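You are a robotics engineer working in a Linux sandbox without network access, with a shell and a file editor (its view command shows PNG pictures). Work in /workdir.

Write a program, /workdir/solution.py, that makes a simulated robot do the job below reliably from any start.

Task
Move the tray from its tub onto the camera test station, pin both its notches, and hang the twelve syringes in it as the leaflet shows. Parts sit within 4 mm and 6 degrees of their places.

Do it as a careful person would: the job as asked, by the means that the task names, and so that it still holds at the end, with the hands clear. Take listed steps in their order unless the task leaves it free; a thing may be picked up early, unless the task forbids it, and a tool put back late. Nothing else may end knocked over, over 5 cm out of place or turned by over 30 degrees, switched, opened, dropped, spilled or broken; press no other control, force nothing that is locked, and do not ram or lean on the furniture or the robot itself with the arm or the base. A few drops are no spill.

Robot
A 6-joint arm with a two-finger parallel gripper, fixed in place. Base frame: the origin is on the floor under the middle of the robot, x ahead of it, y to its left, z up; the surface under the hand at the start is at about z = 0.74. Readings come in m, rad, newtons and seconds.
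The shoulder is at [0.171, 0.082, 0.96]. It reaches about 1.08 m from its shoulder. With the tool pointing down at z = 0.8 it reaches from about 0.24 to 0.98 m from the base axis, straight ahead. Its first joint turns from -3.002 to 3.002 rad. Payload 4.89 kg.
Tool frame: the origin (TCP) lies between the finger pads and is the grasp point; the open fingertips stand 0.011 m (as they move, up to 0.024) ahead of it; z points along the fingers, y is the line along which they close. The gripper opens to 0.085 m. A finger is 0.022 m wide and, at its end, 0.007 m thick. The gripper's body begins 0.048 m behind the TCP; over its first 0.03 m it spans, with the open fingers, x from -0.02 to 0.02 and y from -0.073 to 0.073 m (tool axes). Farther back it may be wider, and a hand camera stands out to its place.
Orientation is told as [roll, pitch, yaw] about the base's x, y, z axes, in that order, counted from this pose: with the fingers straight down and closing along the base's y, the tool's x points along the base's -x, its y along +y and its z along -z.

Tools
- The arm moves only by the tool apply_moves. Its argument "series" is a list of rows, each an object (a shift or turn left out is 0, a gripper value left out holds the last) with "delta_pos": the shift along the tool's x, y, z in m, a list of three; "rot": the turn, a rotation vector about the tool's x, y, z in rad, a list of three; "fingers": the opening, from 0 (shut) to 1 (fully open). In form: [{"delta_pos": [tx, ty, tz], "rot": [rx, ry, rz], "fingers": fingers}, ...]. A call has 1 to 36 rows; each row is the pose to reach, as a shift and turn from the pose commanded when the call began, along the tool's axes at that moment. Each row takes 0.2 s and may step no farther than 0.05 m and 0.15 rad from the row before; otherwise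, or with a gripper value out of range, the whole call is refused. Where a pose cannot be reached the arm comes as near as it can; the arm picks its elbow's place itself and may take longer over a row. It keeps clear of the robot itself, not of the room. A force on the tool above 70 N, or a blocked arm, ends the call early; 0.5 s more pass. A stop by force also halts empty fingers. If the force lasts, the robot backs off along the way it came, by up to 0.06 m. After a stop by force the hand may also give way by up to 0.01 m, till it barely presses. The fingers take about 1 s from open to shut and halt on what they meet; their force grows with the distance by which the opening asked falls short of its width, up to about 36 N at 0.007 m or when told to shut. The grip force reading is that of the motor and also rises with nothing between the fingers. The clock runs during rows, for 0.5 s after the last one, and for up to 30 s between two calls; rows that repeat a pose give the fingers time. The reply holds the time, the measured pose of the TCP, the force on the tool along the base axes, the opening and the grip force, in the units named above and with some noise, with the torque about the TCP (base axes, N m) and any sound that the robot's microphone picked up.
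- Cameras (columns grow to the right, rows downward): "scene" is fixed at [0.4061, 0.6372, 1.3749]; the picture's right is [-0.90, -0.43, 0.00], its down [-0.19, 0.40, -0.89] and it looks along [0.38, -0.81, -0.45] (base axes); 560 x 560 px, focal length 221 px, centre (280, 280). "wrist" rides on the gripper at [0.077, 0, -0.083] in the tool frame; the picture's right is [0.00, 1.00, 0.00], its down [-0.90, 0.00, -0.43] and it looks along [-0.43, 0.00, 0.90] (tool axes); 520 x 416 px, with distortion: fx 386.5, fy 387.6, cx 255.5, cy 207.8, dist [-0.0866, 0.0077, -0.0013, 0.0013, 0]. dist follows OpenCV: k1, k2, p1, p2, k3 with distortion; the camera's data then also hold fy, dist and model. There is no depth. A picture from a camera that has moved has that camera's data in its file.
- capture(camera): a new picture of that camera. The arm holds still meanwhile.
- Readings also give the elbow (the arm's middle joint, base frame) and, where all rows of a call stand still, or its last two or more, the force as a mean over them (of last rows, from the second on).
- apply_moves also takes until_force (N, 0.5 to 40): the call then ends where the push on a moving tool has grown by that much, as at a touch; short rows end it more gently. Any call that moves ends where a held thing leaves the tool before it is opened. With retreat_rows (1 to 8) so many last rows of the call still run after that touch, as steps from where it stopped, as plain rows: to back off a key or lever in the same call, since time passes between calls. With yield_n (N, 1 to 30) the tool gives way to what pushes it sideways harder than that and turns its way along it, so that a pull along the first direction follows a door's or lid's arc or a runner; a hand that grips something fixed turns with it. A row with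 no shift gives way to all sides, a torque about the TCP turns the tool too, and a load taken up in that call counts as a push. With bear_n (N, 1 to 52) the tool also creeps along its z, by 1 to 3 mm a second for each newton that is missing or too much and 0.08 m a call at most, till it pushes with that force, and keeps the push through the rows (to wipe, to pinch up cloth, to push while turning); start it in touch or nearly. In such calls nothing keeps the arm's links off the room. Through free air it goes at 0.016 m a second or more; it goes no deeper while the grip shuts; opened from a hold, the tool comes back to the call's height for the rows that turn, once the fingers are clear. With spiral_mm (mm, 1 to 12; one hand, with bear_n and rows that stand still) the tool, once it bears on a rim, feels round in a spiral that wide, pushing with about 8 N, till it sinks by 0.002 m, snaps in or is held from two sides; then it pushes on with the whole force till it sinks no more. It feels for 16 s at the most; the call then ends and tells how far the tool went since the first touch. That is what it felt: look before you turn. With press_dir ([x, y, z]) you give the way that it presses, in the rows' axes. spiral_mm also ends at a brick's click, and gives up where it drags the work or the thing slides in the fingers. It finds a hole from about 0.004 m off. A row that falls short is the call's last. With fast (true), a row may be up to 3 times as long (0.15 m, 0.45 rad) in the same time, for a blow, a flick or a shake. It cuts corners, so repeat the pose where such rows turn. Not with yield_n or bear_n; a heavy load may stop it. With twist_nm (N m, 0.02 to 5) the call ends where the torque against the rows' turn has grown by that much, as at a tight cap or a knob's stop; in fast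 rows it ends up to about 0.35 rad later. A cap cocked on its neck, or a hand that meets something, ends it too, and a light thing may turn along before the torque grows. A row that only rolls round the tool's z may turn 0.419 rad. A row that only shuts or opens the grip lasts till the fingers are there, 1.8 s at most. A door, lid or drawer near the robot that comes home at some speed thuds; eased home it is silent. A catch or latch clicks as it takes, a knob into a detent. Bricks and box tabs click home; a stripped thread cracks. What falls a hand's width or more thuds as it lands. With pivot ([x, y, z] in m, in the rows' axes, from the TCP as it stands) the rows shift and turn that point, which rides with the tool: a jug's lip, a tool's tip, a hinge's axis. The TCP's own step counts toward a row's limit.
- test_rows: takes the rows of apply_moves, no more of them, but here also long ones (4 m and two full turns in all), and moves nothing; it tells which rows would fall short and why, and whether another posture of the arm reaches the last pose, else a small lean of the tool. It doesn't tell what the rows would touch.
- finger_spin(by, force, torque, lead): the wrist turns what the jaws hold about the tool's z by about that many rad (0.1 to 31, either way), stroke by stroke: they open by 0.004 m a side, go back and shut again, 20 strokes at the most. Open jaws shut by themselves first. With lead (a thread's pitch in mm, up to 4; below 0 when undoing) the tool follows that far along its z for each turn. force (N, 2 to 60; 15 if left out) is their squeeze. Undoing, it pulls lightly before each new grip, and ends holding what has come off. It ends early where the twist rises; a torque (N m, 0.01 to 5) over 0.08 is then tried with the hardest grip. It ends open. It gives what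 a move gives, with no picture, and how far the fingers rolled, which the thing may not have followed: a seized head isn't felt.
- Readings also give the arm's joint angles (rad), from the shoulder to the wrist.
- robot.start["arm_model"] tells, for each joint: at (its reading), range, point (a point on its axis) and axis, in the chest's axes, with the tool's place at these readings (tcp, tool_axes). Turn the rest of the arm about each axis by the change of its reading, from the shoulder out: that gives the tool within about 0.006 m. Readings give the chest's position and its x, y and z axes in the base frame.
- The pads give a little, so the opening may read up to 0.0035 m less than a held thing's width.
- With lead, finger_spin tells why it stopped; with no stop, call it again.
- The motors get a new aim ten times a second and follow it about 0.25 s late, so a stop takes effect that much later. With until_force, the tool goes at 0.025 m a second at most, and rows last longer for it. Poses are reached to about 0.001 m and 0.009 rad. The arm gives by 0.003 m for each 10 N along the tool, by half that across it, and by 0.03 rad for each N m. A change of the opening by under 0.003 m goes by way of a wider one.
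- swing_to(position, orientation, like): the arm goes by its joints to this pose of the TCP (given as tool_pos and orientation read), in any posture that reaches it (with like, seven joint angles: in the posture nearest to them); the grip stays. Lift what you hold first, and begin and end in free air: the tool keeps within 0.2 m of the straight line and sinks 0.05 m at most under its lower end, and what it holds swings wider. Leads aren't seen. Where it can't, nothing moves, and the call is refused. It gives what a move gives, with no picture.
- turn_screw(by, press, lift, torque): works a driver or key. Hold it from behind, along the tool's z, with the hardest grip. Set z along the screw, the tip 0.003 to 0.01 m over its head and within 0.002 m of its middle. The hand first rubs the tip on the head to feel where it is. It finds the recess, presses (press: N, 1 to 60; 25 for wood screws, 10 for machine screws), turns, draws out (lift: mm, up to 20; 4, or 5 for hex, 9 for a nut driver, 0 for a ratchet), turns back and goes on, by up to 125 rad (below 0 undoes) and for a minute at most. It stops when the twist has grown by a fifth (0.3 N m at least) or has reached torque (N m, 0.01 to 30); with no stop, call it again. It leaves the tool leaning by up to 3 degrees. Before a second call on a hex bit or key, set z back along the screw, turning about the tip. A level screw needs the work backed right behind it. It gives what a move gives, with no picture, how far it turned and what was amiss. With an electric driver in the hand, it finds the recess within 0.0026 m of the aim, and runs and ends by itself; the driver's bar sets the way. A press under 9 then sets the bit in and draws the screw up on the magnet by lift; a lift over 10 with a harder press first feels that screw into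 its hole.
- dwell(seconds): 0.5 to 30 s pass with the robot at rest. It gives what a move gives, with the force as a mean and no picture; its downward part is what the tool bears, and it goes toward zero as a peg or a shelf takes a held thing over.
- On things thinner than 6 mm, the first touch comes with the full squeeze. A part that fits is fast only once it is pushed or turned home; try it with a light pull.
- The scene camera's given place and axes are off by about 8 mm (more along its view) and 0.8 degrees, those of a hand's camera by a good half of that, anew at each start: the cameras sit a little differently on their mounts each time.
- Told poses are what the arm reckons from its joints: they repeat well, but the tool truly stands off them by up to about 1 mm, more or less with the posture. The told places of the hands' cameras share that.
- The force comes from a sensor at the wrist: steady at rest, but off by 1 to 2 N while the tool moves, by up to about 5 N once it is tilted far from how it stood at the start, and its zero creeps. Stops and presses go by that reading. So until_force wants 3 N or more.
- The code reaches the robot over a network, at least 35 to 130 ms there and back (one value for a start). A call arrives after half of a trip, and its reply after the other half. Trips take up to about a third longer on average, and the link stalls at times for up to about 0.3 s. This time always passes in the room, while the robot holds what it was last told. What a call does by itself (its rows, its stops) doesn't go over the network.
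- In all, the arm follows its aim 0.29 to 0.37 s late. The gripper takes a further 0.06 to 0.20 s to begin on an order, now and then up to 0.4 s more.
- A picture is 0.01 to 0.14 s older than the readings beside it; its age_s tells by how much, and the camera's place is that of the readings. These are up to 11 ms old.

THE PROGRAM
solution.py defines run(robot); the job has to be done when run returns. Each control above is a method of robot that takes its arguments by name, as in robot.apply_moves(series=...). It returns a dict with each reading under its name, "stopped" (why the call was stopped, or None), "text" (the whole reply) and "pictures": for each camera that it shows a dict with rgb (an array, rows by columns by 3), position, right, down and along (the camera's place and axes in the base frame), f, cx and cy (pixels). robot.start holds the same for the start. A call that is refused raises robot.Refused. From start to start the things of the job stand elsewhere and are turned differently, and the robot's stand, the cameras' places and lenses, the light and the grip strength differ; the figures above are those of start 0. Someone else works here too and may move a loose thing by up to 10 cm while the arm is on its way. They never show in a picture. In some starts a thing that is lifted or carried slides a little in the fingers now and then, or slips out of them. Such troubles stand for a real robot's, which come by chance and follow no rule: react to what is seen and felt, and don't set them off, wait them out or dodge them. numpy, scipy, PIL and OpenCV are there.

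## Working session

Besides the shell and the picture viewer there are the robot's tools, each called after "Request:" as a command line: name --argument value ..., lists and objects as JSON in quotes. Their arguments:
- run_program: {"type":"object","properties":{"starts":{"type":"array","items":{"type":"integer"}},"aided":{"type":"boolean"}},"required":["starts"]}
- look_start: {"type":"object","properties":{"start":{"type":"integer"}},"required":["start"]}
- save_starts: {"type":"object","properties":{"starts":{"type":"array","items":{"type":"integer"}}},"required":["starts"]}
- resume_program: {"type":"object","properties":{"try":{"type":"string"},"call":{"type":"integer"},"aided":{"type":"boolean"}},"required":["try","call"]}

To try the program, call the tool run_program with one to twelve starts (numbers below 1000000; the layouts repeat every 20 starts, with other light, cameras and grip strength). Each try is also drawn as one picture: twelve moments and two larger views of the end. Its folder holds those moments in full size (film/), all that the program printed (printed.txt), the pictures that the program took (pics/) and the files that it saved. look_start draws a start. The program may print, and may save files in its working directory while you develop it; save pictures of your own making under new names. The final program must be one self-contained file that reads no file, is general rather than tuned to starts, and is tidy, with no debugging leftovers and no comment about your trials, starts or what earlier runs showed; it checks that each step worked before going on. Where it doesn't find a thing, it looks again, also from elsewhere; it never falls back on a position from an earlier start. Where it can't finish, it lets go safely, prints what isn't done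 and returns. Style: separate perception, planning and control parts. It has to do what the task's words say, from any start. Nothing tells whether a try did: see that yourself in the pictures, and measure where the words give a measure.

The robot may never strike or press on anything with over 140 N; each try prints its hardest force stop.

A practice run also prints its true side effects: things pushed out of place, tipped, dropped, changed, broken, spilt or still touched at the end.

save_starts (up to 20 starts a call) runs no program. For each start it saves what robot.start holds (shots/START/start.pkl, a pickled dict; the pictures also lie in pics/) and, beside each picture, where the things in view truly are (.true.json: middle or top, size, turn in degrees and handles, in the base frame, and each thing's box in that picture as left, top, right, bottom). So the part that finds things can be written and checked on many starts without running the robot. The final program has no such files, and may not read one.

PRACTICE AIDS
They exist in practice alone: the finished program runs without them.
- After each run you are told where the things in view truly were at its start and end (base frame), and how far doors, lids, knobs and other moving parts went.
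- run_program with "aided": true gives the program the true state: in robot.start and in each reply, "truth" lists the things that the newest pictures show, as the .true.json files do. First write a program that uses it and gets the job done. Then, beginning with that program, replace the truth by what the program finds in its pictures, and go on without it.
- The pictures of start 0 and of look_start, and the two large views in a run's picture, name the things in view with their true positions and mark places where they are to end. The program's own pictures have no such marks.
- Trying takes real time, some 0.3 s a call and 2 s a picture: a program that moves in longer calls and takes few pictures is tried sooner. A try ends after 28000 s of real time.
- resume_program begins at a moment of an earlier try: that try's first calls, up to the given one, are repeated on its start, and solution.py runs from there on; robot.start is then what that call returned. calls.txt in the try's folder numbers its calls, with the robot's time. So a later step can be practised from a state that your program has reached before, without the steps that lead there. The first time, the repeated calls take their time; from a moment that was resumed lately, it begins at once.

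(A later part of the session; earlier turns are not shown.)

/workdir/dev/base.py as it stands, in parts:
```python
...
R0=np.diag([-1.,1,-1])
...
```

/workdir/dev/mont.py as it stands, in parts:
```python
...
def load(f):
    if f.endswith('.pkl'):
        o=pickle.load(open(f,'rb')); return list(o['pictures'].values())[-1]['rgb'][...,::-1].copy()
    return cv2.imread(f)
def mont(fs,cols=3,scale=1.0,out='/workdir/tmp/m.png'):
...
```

View /workdir/tmp/m.png

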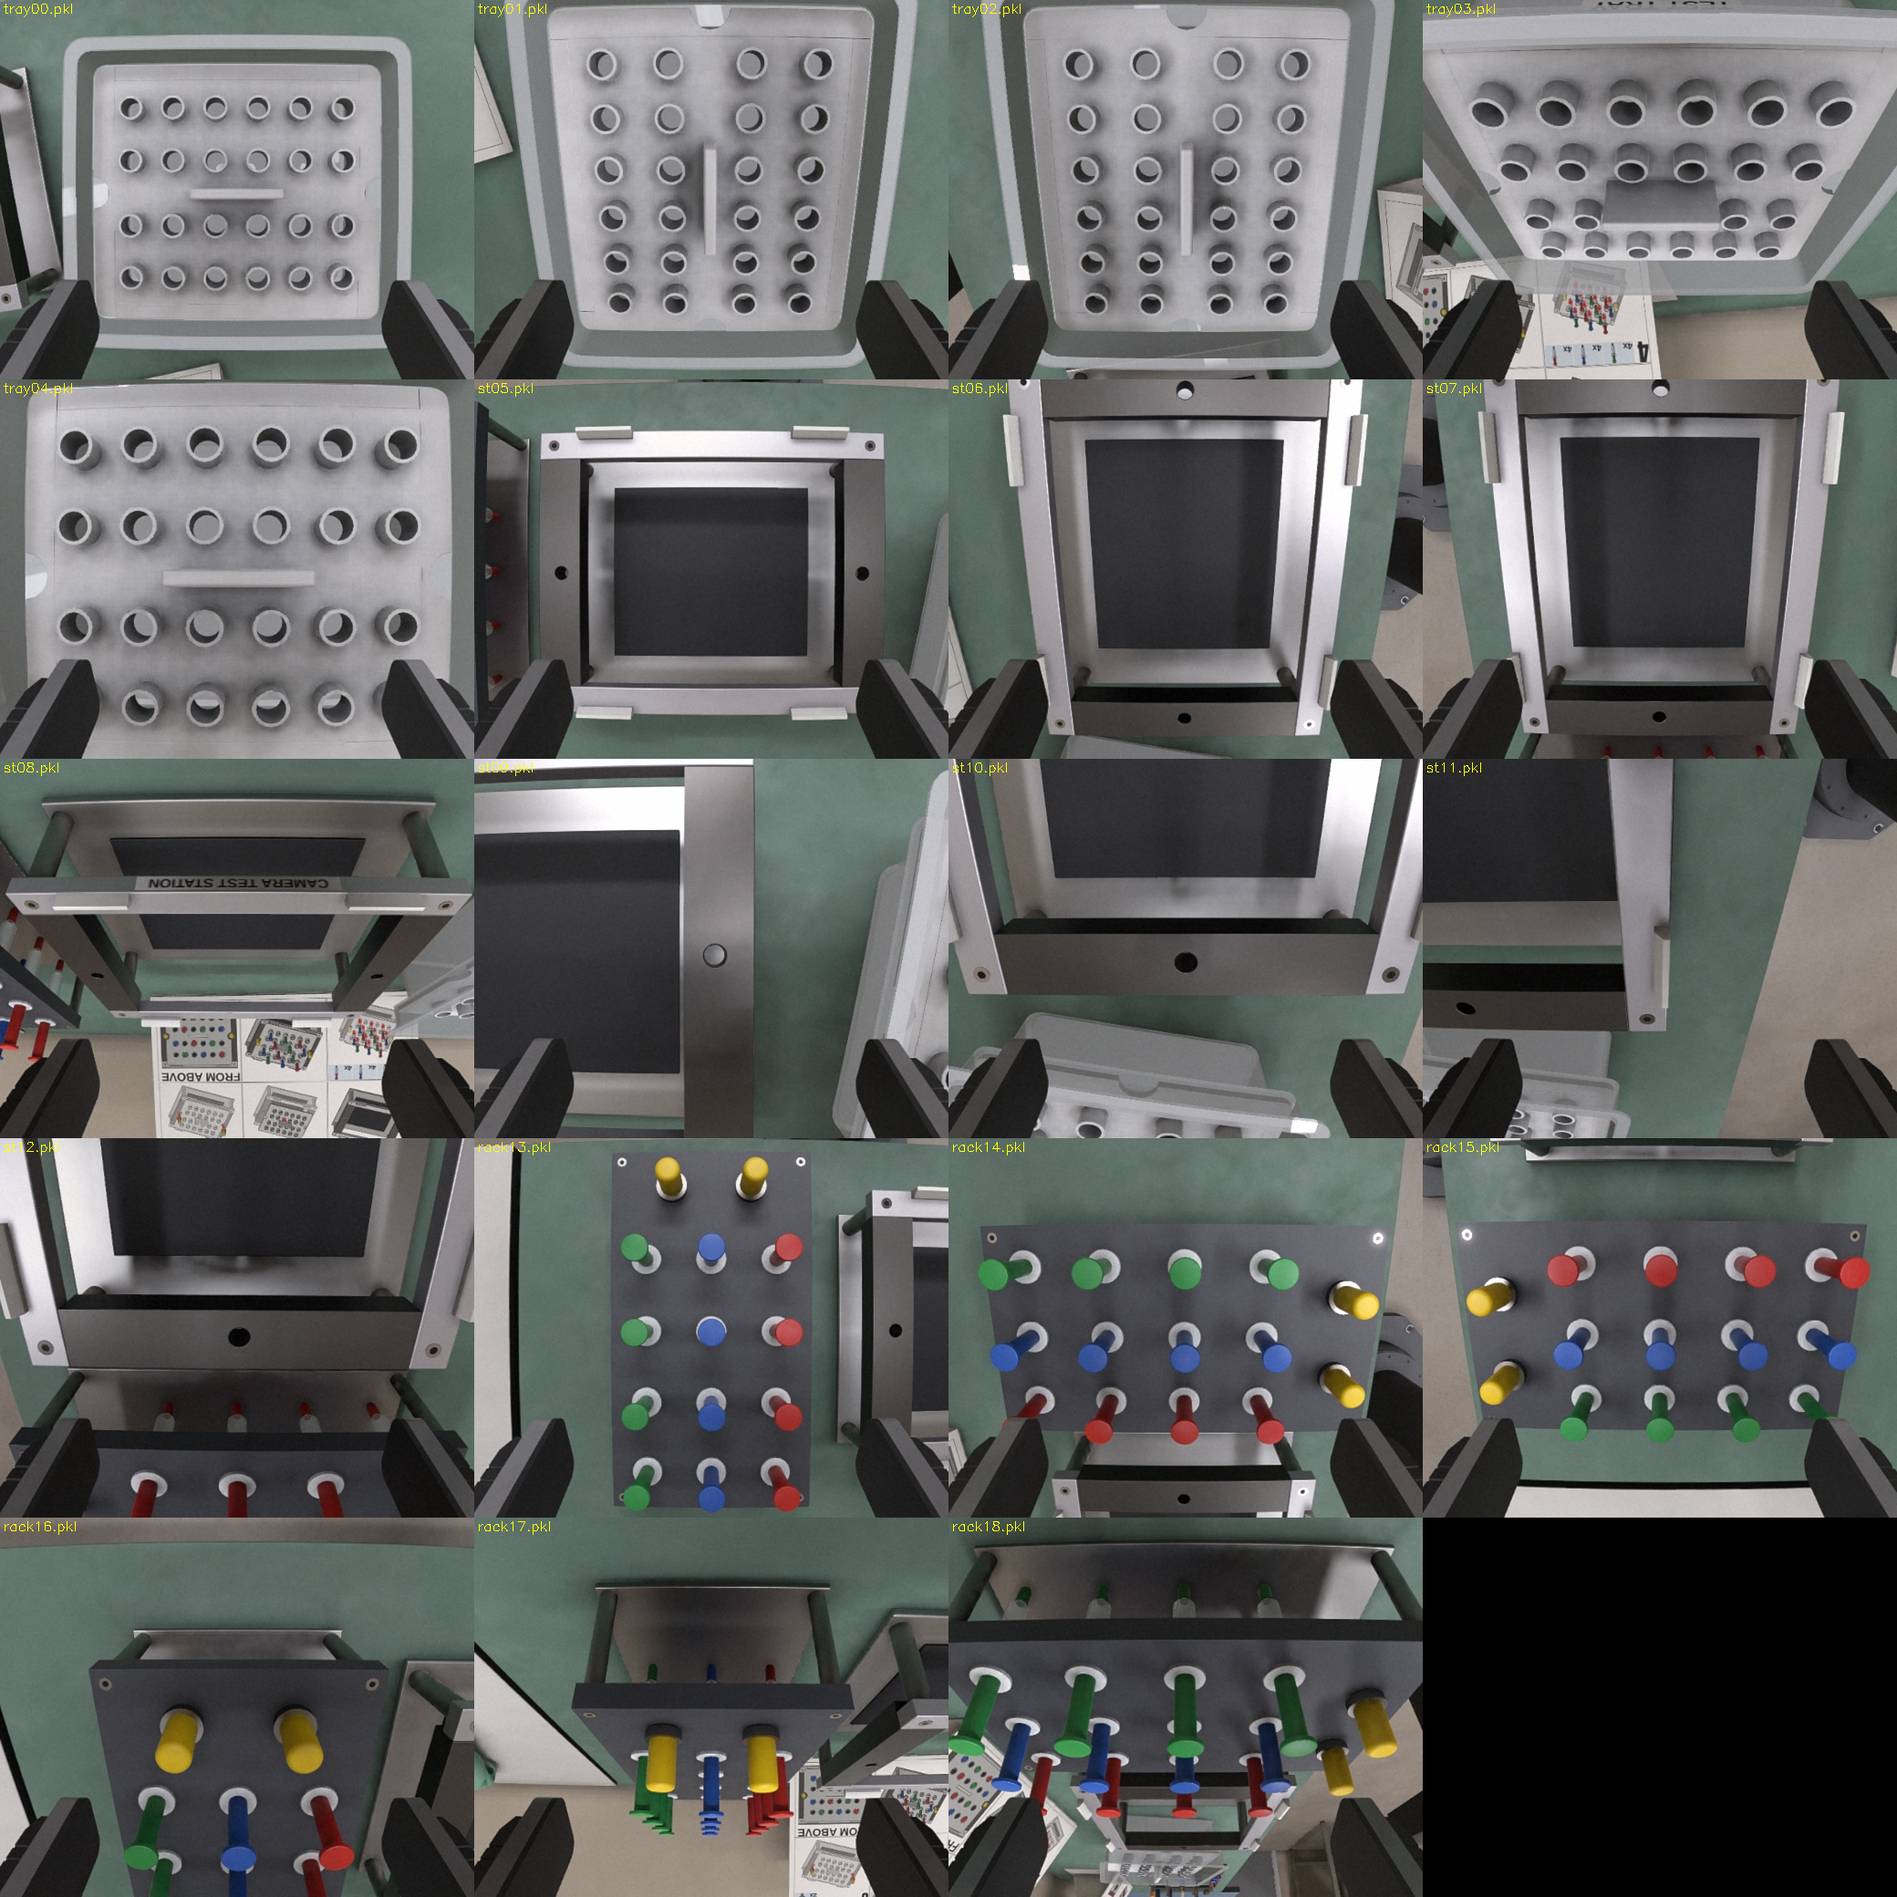

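```bash
cd /workdir; cat > dev/geo.py <<'EOF'
import numpy as np, cv2, pickle, glob
from scipy.spatial.transform import Rotation as Rot
from scipy.optimize import least_squares
from scipy.ndimage import map_coordinates, gaussian_filter1d
class View:
    def __init__(s,pic):
        s.rgb=np.asarray(pic['rgb']); s.p0=np.array(pic['position'],float)
        M=np.array([pic['right'],pic['down'],pic['along']],float).T
        U,_,Vt=np.linalg.svd(M); s.R0=U@Vt
        s.f=np.array([pic['f'],pic.get('fy',pic['f'])]); s.c=np.array([pic['cx'],pic['cy']])
        s.d=np.array(pic.get('dist',np.zeros(5)),float)
        s.img=cv2.GaussianBlur(s.rgb.astype(np.float32),(0,0),0.6); s.gray=s.img.mean(2)
    def pose(s,cal): return s.R0@Rot.from_rotvec(cal[:3]).as_matrix(), s.p0+s.R0@cal[3:6]
    def proj(s,P,cal):
        R,p=s.pose(cal); Q=(np.asarray(P)-p)@R; x=Q[...,0]/Q[...,2]; y=Q[...,1]/Q[...,2]
        r2=x*x+y*y; k1,k2,p1,p2,k3=s.d; g=1+k1*r2+k2*r2*r2
        f=s.f*(1+cal[6]) if len(cal)>6 else s.f
        return np.stack([x*g+2*p1*x*y+p2*(r2+2*x*x),y*g+p1*(r2+2*y*y)+2*p2*x*y],-1)*f+s.c
    def ray(s,uv,cal):
        K=np.array([[s.f[0],0,s.c[0]],[0,s.f[1],s.c[1]],[0,0,1]])
        n=cv2.undistortPoints(np.array(uv,float).reshape(-1,1,2),K,s.d).reshape(-1,2)
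        R,p=s.pose(cal); d=np.c_[n,np.ones(len(n))]@R.T
        return p,d/np.linalg.norm(d,axis=1)[:,None]
    def onz(s,uv,z,cal):
        p,d=s.ray(uv,cal); return p+d*((z-p[2])/d[:,2])[:,None]
    def ortho(s,c,yaw,z,w,h,res,cal):
        xs=np.arange(-w/2,w/2+1e-9,res); ys=np.arange(h/2,-h/2-1e-9,-res); X,Y=np.meshgrid(xs,ys)
        co,si=np.cos(yaw),np.sin(yaw)
        uv=s.proj(np.stack([c[0]+co*X-si*Y,c[1]+si*X+co*Y,X*0+z],-1),cal).astype(np.float32)
        return cv2.remap(s.rgb,uv[...,0],uv[...,1],cv2.INTER_CUBIC)
def loadv(f):
    o=pickle.load(open(f,'rb')); return View(list(o['pictures'].values())[-1])
def edges(v,P,N,cal,w,sign,chan=None):
    uv=v.proj(P,cal); T=np.cross([0,0,1.],N) if N.shape[-1]==3 else None
    t=v.proj(P+1e-4*T,cal)-uv; n=np.stack([t[:,1],-t[:,0]],1); n/=np.linalg.norm(n,axis=1)[:,None]
    n*=np.sign(((v.proj(P+1e-4*N,cal)-uv)*n).sum(1))[:,None]
    ss=np.arange(-w-1,w+1.01,0.25); S=uv[:,None]+ss[None,:,None]*n[:,None]
    im=v.gray if chan is None else chan
    pr=map_coordinates(im,[S[...,1],S[...,0]],order=1,mode='nearest')
    g=gaussian_filter1d(pr,2,axis=1,order=1)*4
    g=np.abs(g) if sign==0 else g*sign
    k=np.argmax(g[:,4:-4],1)+4; i=np.arange(len(k)); a,b,c=g[i,k-1],g[i,k],g[i,k+1]
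    off=ss[k]+0.25*np.clip(0.5*(a-c)/np.minimum(a-2*b+c,-1e-6),-1,1)
    H,W=im.shape
    ok=(b>=a)&(b>=c)&(b>3)&(uv[:,0]>4)&(uv[:,0]<W-5)&(uv[:,1]>4)&(uv[:,1]<H-5)&~((uv[:,1]>278)&((uv[:,0]<125)|(uv[:,0]>385)))
    return uv+off[:,None]*n,n,ok,b
def circ(C,r,n=24):
    a=np.arange(n)*2*np.pi/n; N=np.stack([np.cos(a),np.sin(a),0*a],1); C=np.atleast_2d(C)
    return (C[:,None]+r*N).reshape(-1,3),np.tile(N,(len(C),1))
def place(L,x,y,yaw):
    c,s=np.cos(yaw),np.sin(yaw); L=np.asarray(L,float)
    return np.stack([x+c*L[...,0]-s*L[...,1],y+s*L[...,0]+c*L[...,1],L[...,2]],-1)
EOF
cat > dev/fit1.py <<'EOF'
import sys; sys.path.insert(0,'/workdir/dev')
from geo import *; from mont import mont
d='/workdir/runs/004_start16/'
TV=[loadv(f) for f in sorted(glob.glob(d+'tray*.pkl'))]
RV=[loadv(f) for f in sorted(glob.glob(d+'rack*.pkl'))]
cal=np.zeros(6)
mont([v.ortho([0.652,0.209],np.radians(-101),0.822,0.28,0.25,0.0005,cal)[...,::-1] for v in TV]+[v.ortho([0.6,-0.395],np.radians(-90),0.877,0.28,0.25,0.0005,cal)[...,::-1] for v in RV[:4]],3)
EOF
python3 dev/fit1.py
```

```text
(no output)
```

View /workdir/tmp/m.png

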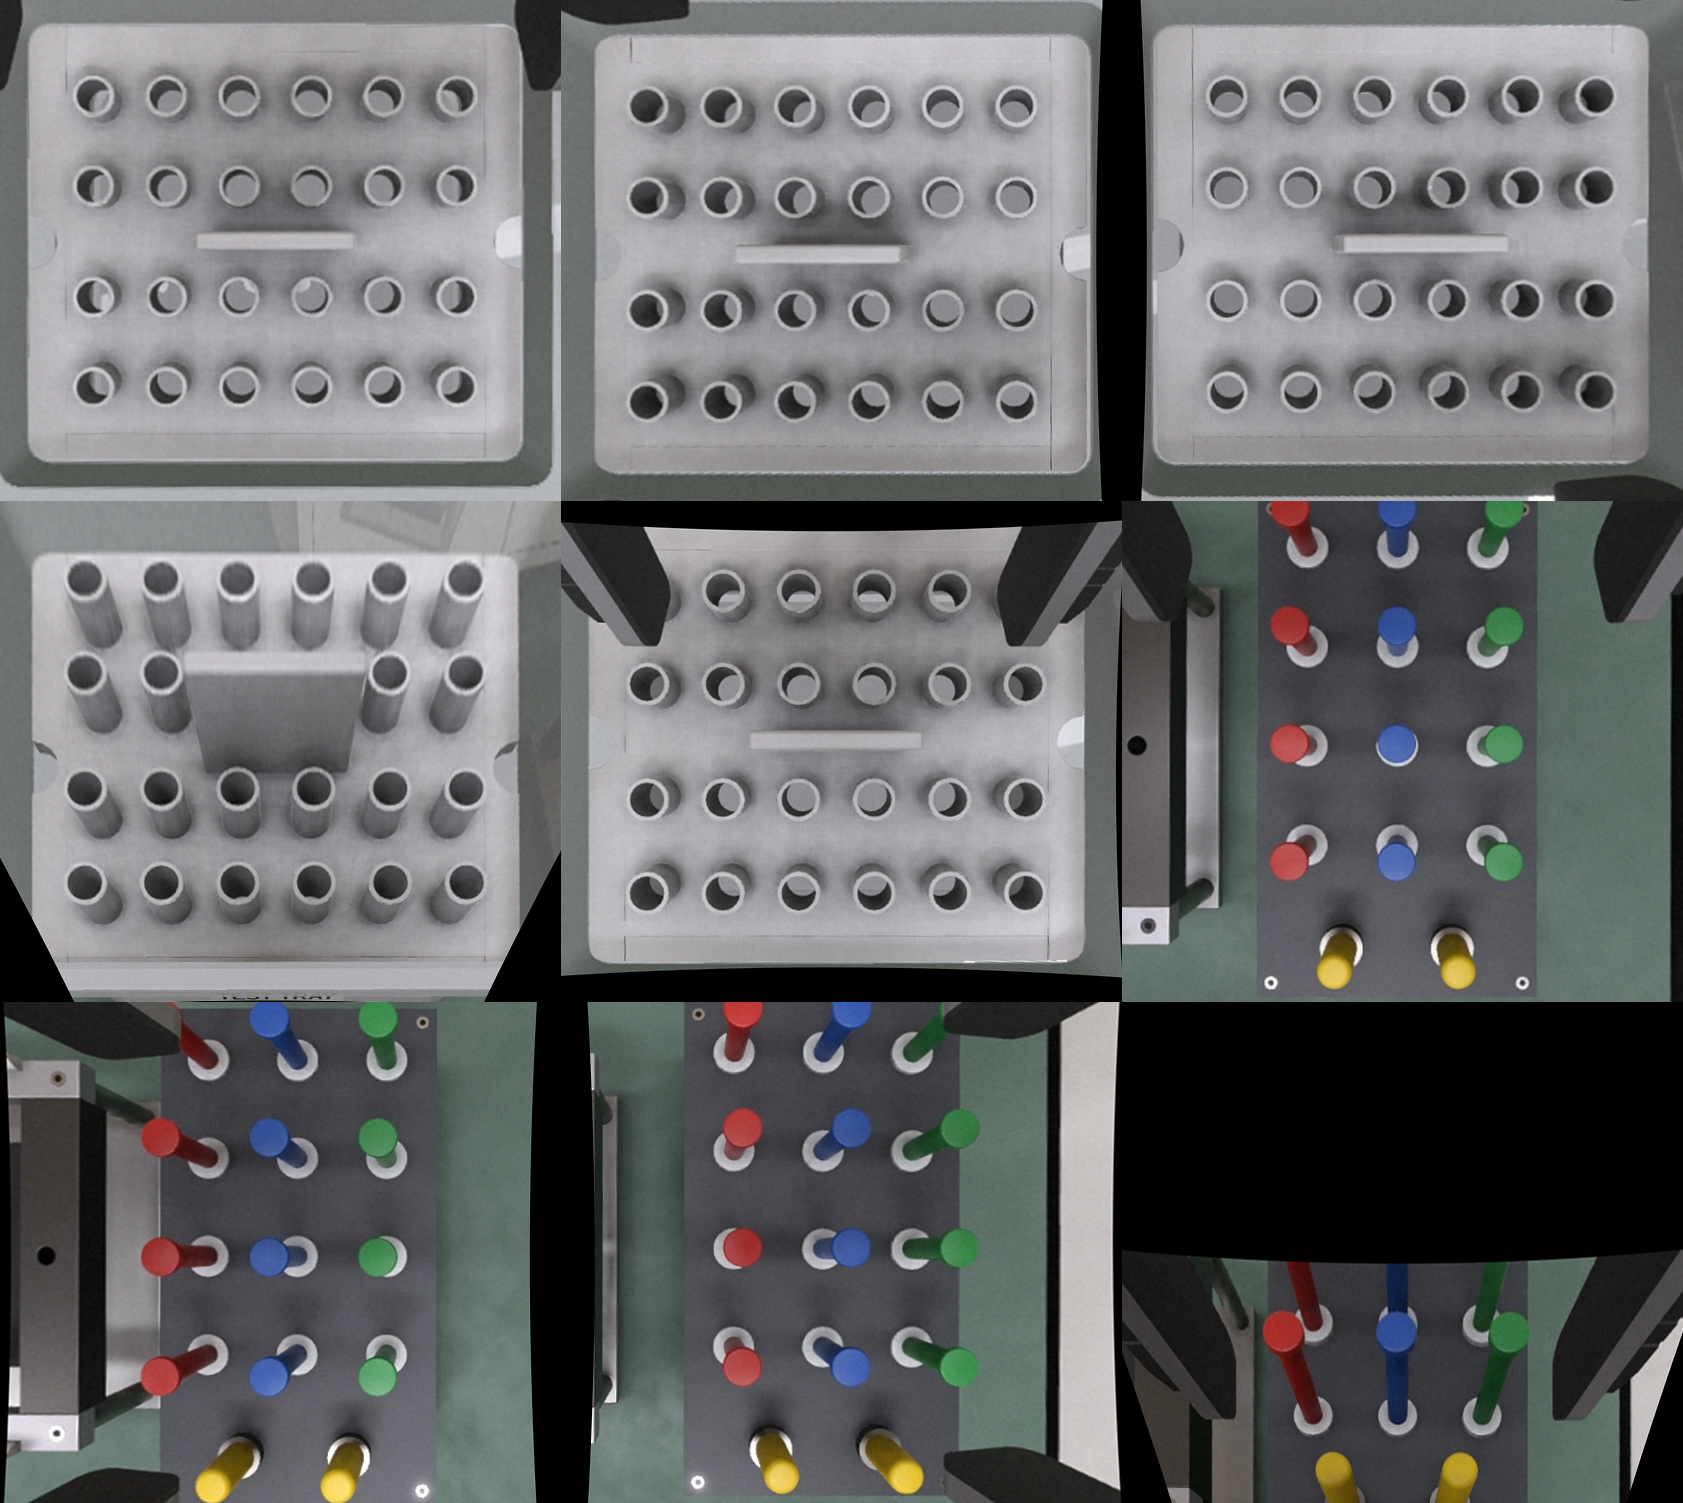

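```bash
cd /workdir; cat > dev/fit1.py <<'EOF'
import sys; sys.path.insert(0,'/workdir/dev')
from geo import *; from mont import mont
np.set_printoptions(precision=4,suppress=True,linewidth=150)
d='/workdir/runs/004_start16/'
TV=[loadv(f) for f in sorted(glob.glob(d+'tray*.pkl'))]
RV=[loadv(f) for f in sorted(glob.glob(d+'rack*.pkl'))]
cal=np.zeros(7)
def o2w(px,py,c,yaw,z):
    return place(np.array([(px-280)*.0005,(250-py)*.0005,z]),c[0],c[1],yaw)
# corners in ortho: TL, TR, BL, BR
cor=[[(95,96),(457,96),(95,386),(457,386)],[(88,107),(455,107),(88,401),(455,401)],[(105,97),(473,97),(105,391),(473,391)],[(83,78),(465,78),(86,384),(466,384)],[None,None,(88,390),(462,390)]]
obs=[]
for v,cs in zip(TV,cor):
    for k,c in enumerate(cs):
        if c: obs.append((v,k,v.proj(o2w(*c,[0.652,0.209],np.radians(-101),0.822),cal)))
rc=[[(167,124),(383,124),(167,360),(383,360)],[(161,135),(378,135),(161,374),(378,374)],[(182,125),(398,125),(182,364),(398,364)]]
robs=[]
for v,cs in zip(RV,rc):
    for k,c in enumerate(cs): robs.append((v,k,v.proj(o2w(*c,[0.6,-0.395],np.radians(-90),0.877),cal)))
RP=np.array([[0.655,-0.345,.877],[0.655,-0.445,.877],[0.545,-0.345,.877],[0.545,-0.445,.877]])
def res(x):
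    L=np.array([[-x[10],x[11],x[12]],[x[10],x[11],x[12]],[-x[10],-x[11],x[12]],[x[10],-x[11],x[12]]])
    P=place(L,*x[7:10])
    return np.concatenate([v.proj(P[k],x[:7])-uv for v,k,uv in obs]+[v.proj(RP[k],x[:7])-uv for v,k,uv in robs])
r=least_squares(res,np.r_[cal,0.652,0.209,np.radians(-101),0.085,0.068,0.822],x_scale=0.001)
print(r.x,np.std(r.fun)); x0=r.x
# edge refine
def trayC(g):
    return np.array([[ (i-2.5)*g[0],y,g[3]] for y in (g[2],g[1],-g[1],-g[2]) for i in range(6)])
def rackC(g): return np.array([[ 0.055*j,0.05*i,g] for i in(-1,0,1) for j in (-1,0,1,2)])
x=np.r_[x0[:10],x0[10]/2.5,0.026,x0[11],x0[12],0.0075,0.0095, 0.6,-0.395,0,0.877,0.0085]
def curves(x):
    C=place(trayC(x[10:14]),*x[7:10]); K=place(rackC(x[19]),*x[16:19])
    return [circ(C,x[14]),circ(C,x[15]),circ(K,x[20])]
for it,w in enumerate([2,1.5,1.2,1.2]):
    cv=curves(x); M=[]
    for v in TV:
        for j,sg in ((0,1),(1,-1)):
            e,n,ok,b=edges(v,*cv[j],x[:7],w,sg); M.append((v,j,e,n,ok))
    for v in RV:
        e,n,ok,b=edges(v,*cv[2],x[:7],w,-1,v.img.max(2)); M.append((v,2,e,n,ok))
    def res(x):
        cv=curves(x)
        return np.concatenate([((v.proj(cv[j][0],x[:7])-e)*n).sum(1)[ok] for v,j,e,n,ok in M])
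    r=least_squares(res,x,x_scale=0.001,loss='cauchy',f_scale=0.3); x=r.x
    print(x[:7],x[7:9],np.degrees(x[9]),x[10:16]*1000,x[16:],np.median(np.abs(r.fun)),len(r.fun))
np.save('/workdir/tmp/x16.npy',x)
# per-view residual translations
for v in TV+RV:
    cv=curves(x)
    def rr(t): return np.concatenate([((v.proj(cv[j][0]+t,x[:7])-e)*n).sum(1)[ok] for vv,j,e,n,ok in M if vv is v])
    q=least_squares(rr,np.zeros(3),x_scale=0.001,loss='cauchy',f_scale=0.3); print(q.x*1000,np.median(np.abs(q.fun)))
EOF
python3 dev/fit1.py
```

```text
[ 0.0016 -0.0003 -0.0003 -0.0022 -0.0033  0.018  -0.0071  0.6525  0.2087 -1.7622  0.0854  0.0682  0.8232] 0.5230269911133477
[-0.0011 -0.0017 -0.0016 -0.0019 -0.0039  0.0174 -0.0022] [0.6526 0.2089] -100.87519566087813 [ 34.0912  26.0729  68.1649 824.305    7.6188   9.618 ] [ 0.5999 -0.3946 -0.0005  0.877   0.0087] 0.15915239298584966 6697
[-0.0012 -0.0017 -0.0014 -0.0018 -0.0039  0.0175 -0.0025] [0.6526 0.2089] -100.88669901115921 [ 34.0904  26.0658  68.1538 824.3554   7.6327   9.6282] [ 0.5999 -0.3946 -0.0008  0.877   0.0087] 0.15543943903666865 6719
[-0.0012 -0.0017 -0.0015 -0.0018 -0.0039  0.0175 -0.0026] [0.6526 0.2089] -100.88471720243882 [ 34.0907  26.0658  68.154  824.3516   7.6328   9.6279] [ 0.5999 -0.3946 -0.0008  0.877   0.0087] 0.15255578877991843 6656
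[-0.0012 -0.0017 -0.0015 -0.0018 -0.0039  0.0175 -0.0026] [0.6526 0.2089] -100.88470910343732 [ 34.0911  26.0661  68.1549 824.3517   7.6329   9.628 ] [ 0.5999 -0.3946 -0.0008  0.877   0.0087] 0.15242286865333715 6652
[ 0.0123 -0.0304 -0.085 ] 0.09693473066138031
[-0.0493  0.0198  0.0026] 0.11796105601136914
[0.0208 0.0482 0.0032] 0.11104928557984707
[-0.0182 -0.1552  0.0187] 0.19653075581708074
[0.0285 0.0408 0.0652] 0.15963685419449958
[-0.0202  0.0716 -0.139 ] 0.2156172861131181
[ 0.0573 -0.0177  0.0286] 0.18671527304880497
[ 0.0122 -0.1206 -0.2498] 0.1878255428015587
[-0.5785  0.2889  0.3135] 0.25350178822209735
[ 1.6553 -0.184   0.0772] 0.4000171336839915
[ 0.0417 -0.4119  0.1496] 0.2293508034385448
```

```bash
cd /workdir; cat > dev/fit2.py <<'EOF'
import sys; sys.path.insert(0,'/workdir/dev')
from geo import *; from mont import mont
np.set_printoptions(precision=4,suppress=True,linewidth=150)
d='/workdir/runs/004_start16/'
SV=[loadv(f) for f in sorted(glob.glob(d+'st*.pkl'))]
RV=[loadv(f) for f in sorted(glob.glob(d+'rack*.pkl'))]
x=np.load('tmp/x16.npy'); cal=x[:7]
def tri(obs):
    A=np.zeros((3,3));b=np.zeros(3)
    for v,uv in obs:
        p,dd=v.ray(uv,cal); M=np.eye(3)-np.outer(dd[0],dd[0]); A+=M; b+=M@p
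    return np.linalg.solve(A,b)
s=2080/1932
def px(X,Y): return ((X*s)%520,(Y*s)%416)
print(tri([(SV[0],px(878,583)),(SV[4],px(728,972)),(SV[5],px(1208,980))]))
print(tri([(SV[0],px(571,583)),(SV[7],px(243,1361)),(SV[3],px(98,993))]))
print('screw',tri([(SV[0],px(886,453)),(SV[1],px(1333,737)),(SV[3],px(453,921))]))
mont([v.ortho([0.6,-0.125],np.radians(-90),0.822,0.32,0.26,0.0005,cal)[...,::-1] for v in SV[:4]+SV[5:]],3)
EOF
python3 dev/fit2.py
```

```text
[ 0.5996 -0.0034  0.8244]
[ 0.5997 -0.2459  0.8242]
screw [0.4968 0.0035 0.8247]
```

View /workdir/tmp/m.png

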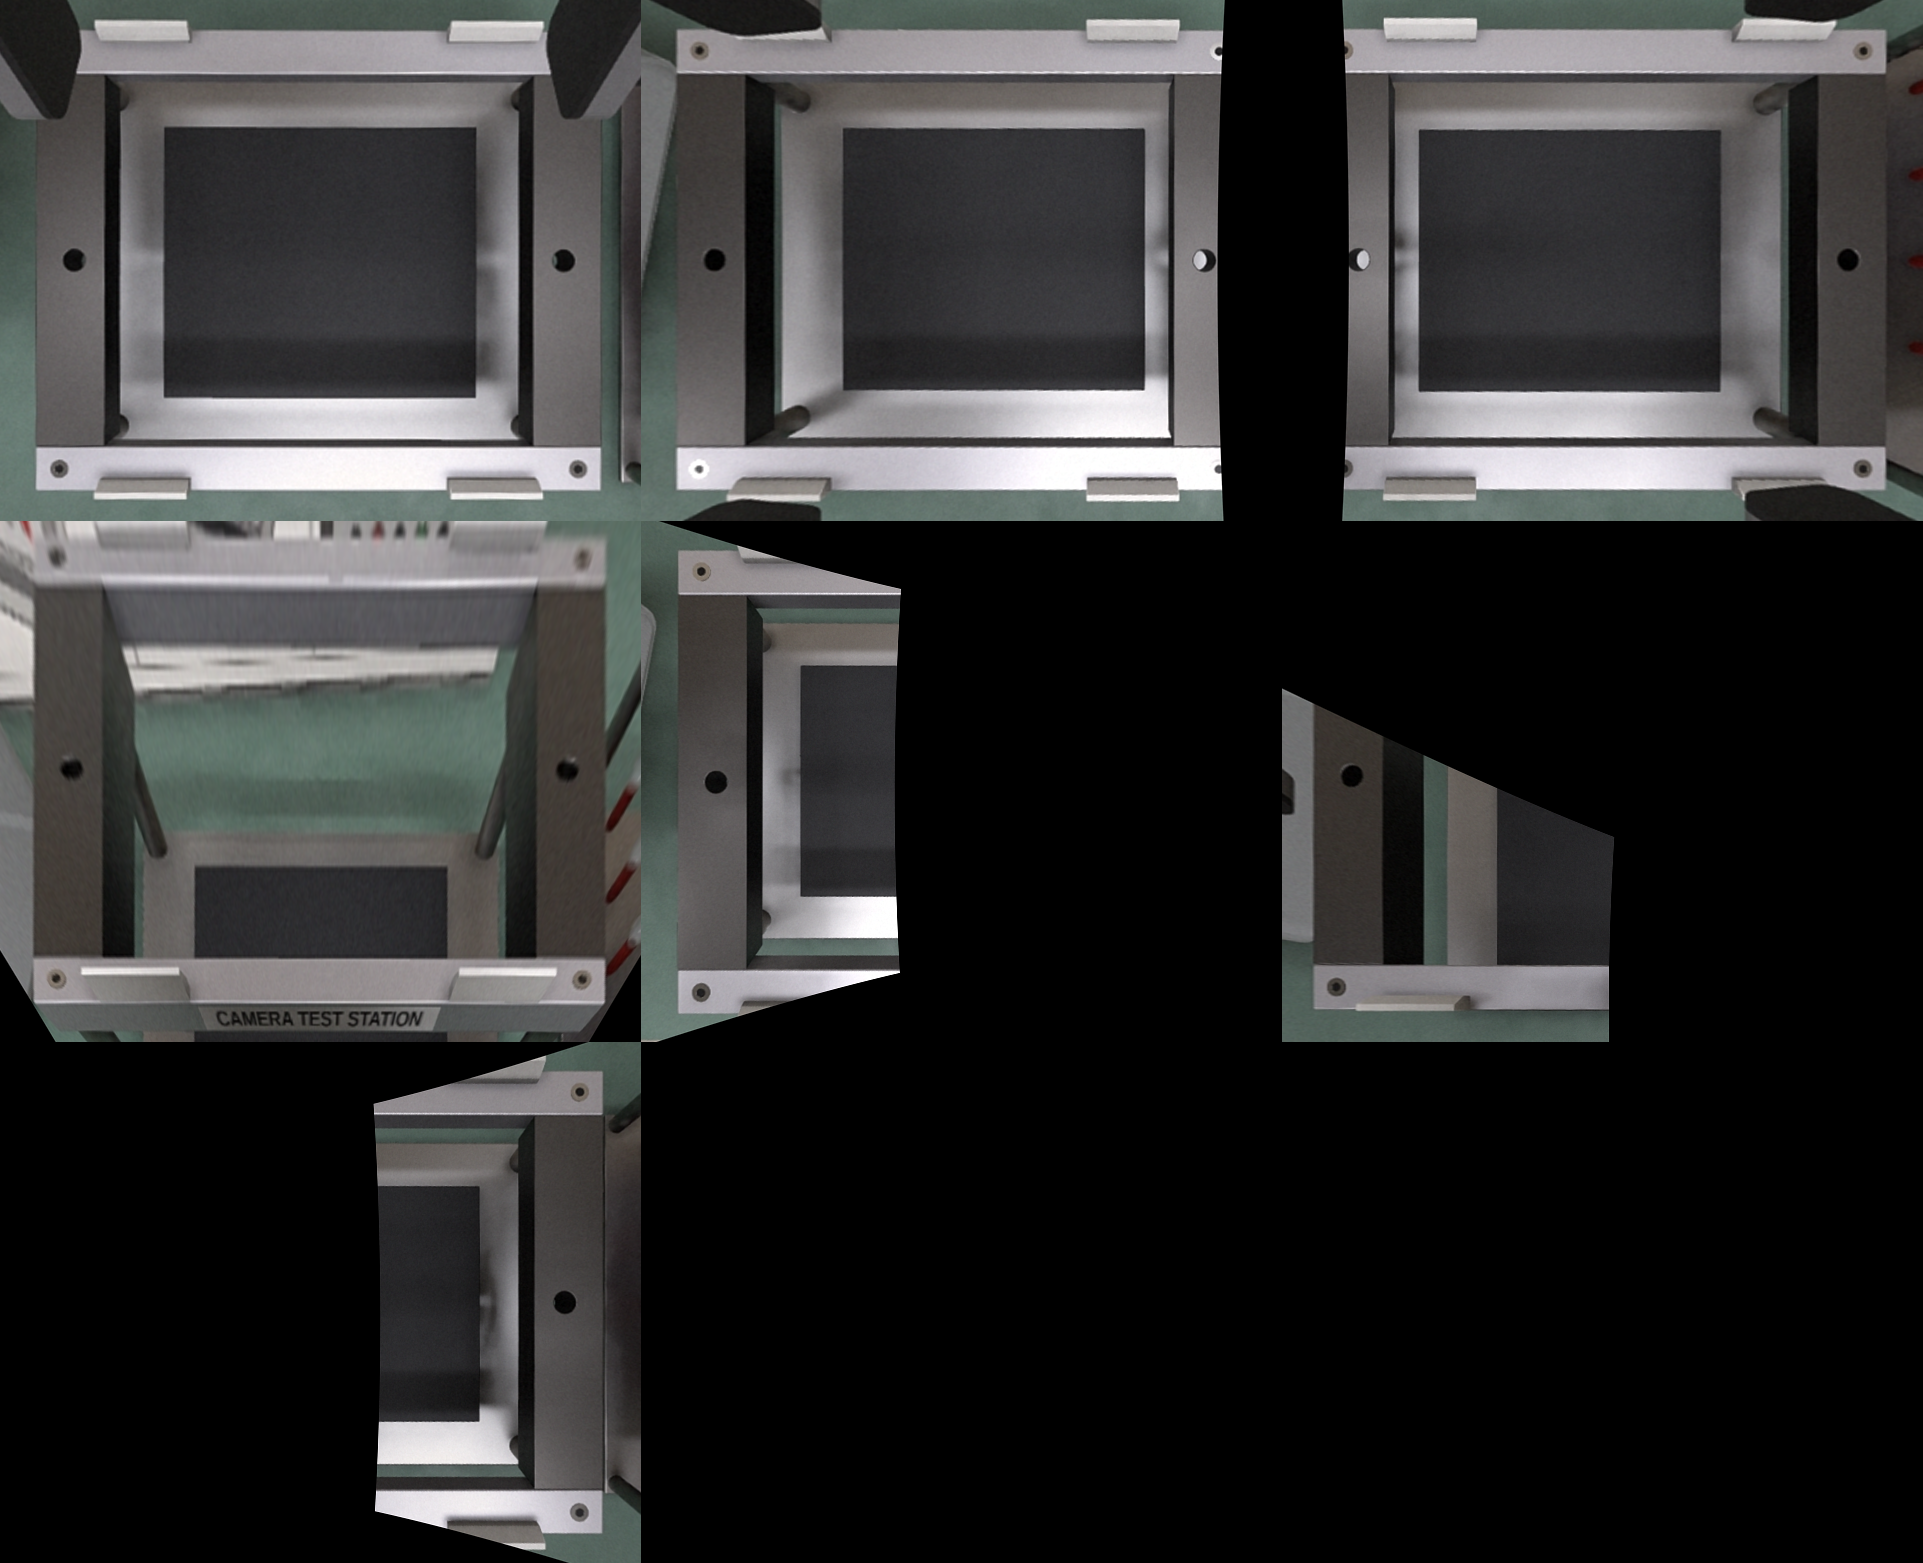

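```bash
cd /workdir; cat > dev/fit3.py <<'EOF'
import sys; sys.path.insert(0,'/workdir/dev')
from geo import *; from mont import mont
np.set_printoptions(precision=4,suppress=True,linewidth=150)
d='/workdir/runs/004_start16/'
SV=[loadv(f) for f in sorted(glob.glob(d+'st*.pkl'))]
RV=[loadv(f) for f in sorted(glob.glob(d+'rack*.pkl'))]
TV=[loadv(f) for f in sorted(glob.glob(d+'tray*.pkl'))]
x16=np.load('tmp/x16.npy'); cal=x16[:7]
def seg(a,b,n,N): 
    return np.linspace(a,b,n),np.tile(N,(n,1))
def curves(x):
    z,hx,hr,ox,oy,ix,iy,sx,sy,sr=x[3:]
    out=[]
    out.append((*circ([[hx,0,z],[-hx,0,z]],hr),1))
    out.append((*circ([[a*sx,b*sy,z] for a in(1,-1) for b in (1,-1)],sr,12),1))
    for s in (1,-1):
        out.append((*seg([-0.055,s*oy,z],[0.055,s*oy,z],12,[0,s,0.]),-1))
        out.append((*seg([-0.1,s*iy,z],[0.1,s*iy,z],20,[0,s,0.]),1))
        out.append((*seg([s*ix,-0.08,z],[s*ix,0.08,z],20,[s,0,0.]),1))
        out.append((*seg([s*ox,-0.08,z],[s*ox,0.08,z],20,[s,0,0.]),0))
    return [(place(P,*x[:3]),place(N,0,0,x[2]),sg) for P,N,sg in out]
x=np.array([0.5997,-0.1247,-np.pi/2,0.8244,0.1213,0.0055,0.14,0.114,0.106,0.092,0.1285,0.103,0.002])
for w in (2,1.5,1.2):
    cv=curves(x); M=[(v,j,*edges(v,c[0],c[1],cal,w,c[2])) for v in SV for j,c in enumerate(cv)]
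    def res(x):
        cv=curves(x); return np.concatenate([((v.proj(cv[j][0],cal)-e)*n).sum(1)[ok] for v,j,e,n,ok,b in M])
    r=least_squares(res,x,x_scale=0.001,loss='cauchy',f_scale=0.3); x=r.x; print(x*1000,np.median(np.abs(r.fun)))
def vert(v,c,dirn,w,z0,z1,res=0.0002):
    X,Z=np.meshgrid(np.arange(-w,w,res),np.arange(z1,z0,-res))
    P=np.stack([c[0]+X*dirn[0],c[1]+X*dirn[1],Z],-1); uv=v.proj(P,cal).astype(np.float32)
    im=cv2.remap(v.rgb,uv[...,0],uv[...,1],cv2.INTER_CUBIC)[...,::-1].copy()
    for z in np.arange(np.ceil(z0*100)/100,z1,0.01):
        r=int((z1-z)/res); cv2.line(im,(0,r),(12,r),(255,255,0),1); cv2.putText(im,'%d'%round(z*1000),(14,r+4),0,0.35,(255,255,0),1)
    return im
L=[vert(RV[4],[0.49,-0.365],[0,-1],0.04,0.80,0.89),vert(RV[5],[0.6,-0.445],[1,0],0.04,0.74,0.89)]
tp=x16[7:10]
L.append(vert(TV[3],place([0,-0.004,0],*tp),[np.cos(tp[2]),np.sin(tp[2])],0.05,0.79,0.87))
for v,s in ((TV[1],1),(TV[2],-1),(TV[4],1)):
    im=v.ortho(place([s*0.11,0,0],*tp),tp[2],0.8095,0.06,0.06,0.0001,cal)[...,::-1].copy()
    for k in range(0,601,50): cv2.line(im,(k,0),(k,10),(0,0,255)); cv2.line(im,(0,k),(10,k),(0,0,255))
    L.append(im)
mont(L,3)
EOF
python3 dev/fit3.py
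```

```text
[  599.9914  -124.6843 -1571.3551   824.6783   121.1036     5.4992   139.7596   113.8406   106.1759    92.3204   128.431    103.366      2.0283] 0.3640938464892782
[  599.9755  -124.6816 -1571.1921   824.7351   121.0446     5.5155   139.6645   113.816    106.1596    92.3059   128.4063   103.3075     2.0362] 0.34267472355829676
[  599.9704  -124.6701 -1571.2346   824.7705   121.03       5.5059   139.6105   113.806    106.1553    92.3005   128.3869   103.2705     2.0174] 0.32712807394739113
```

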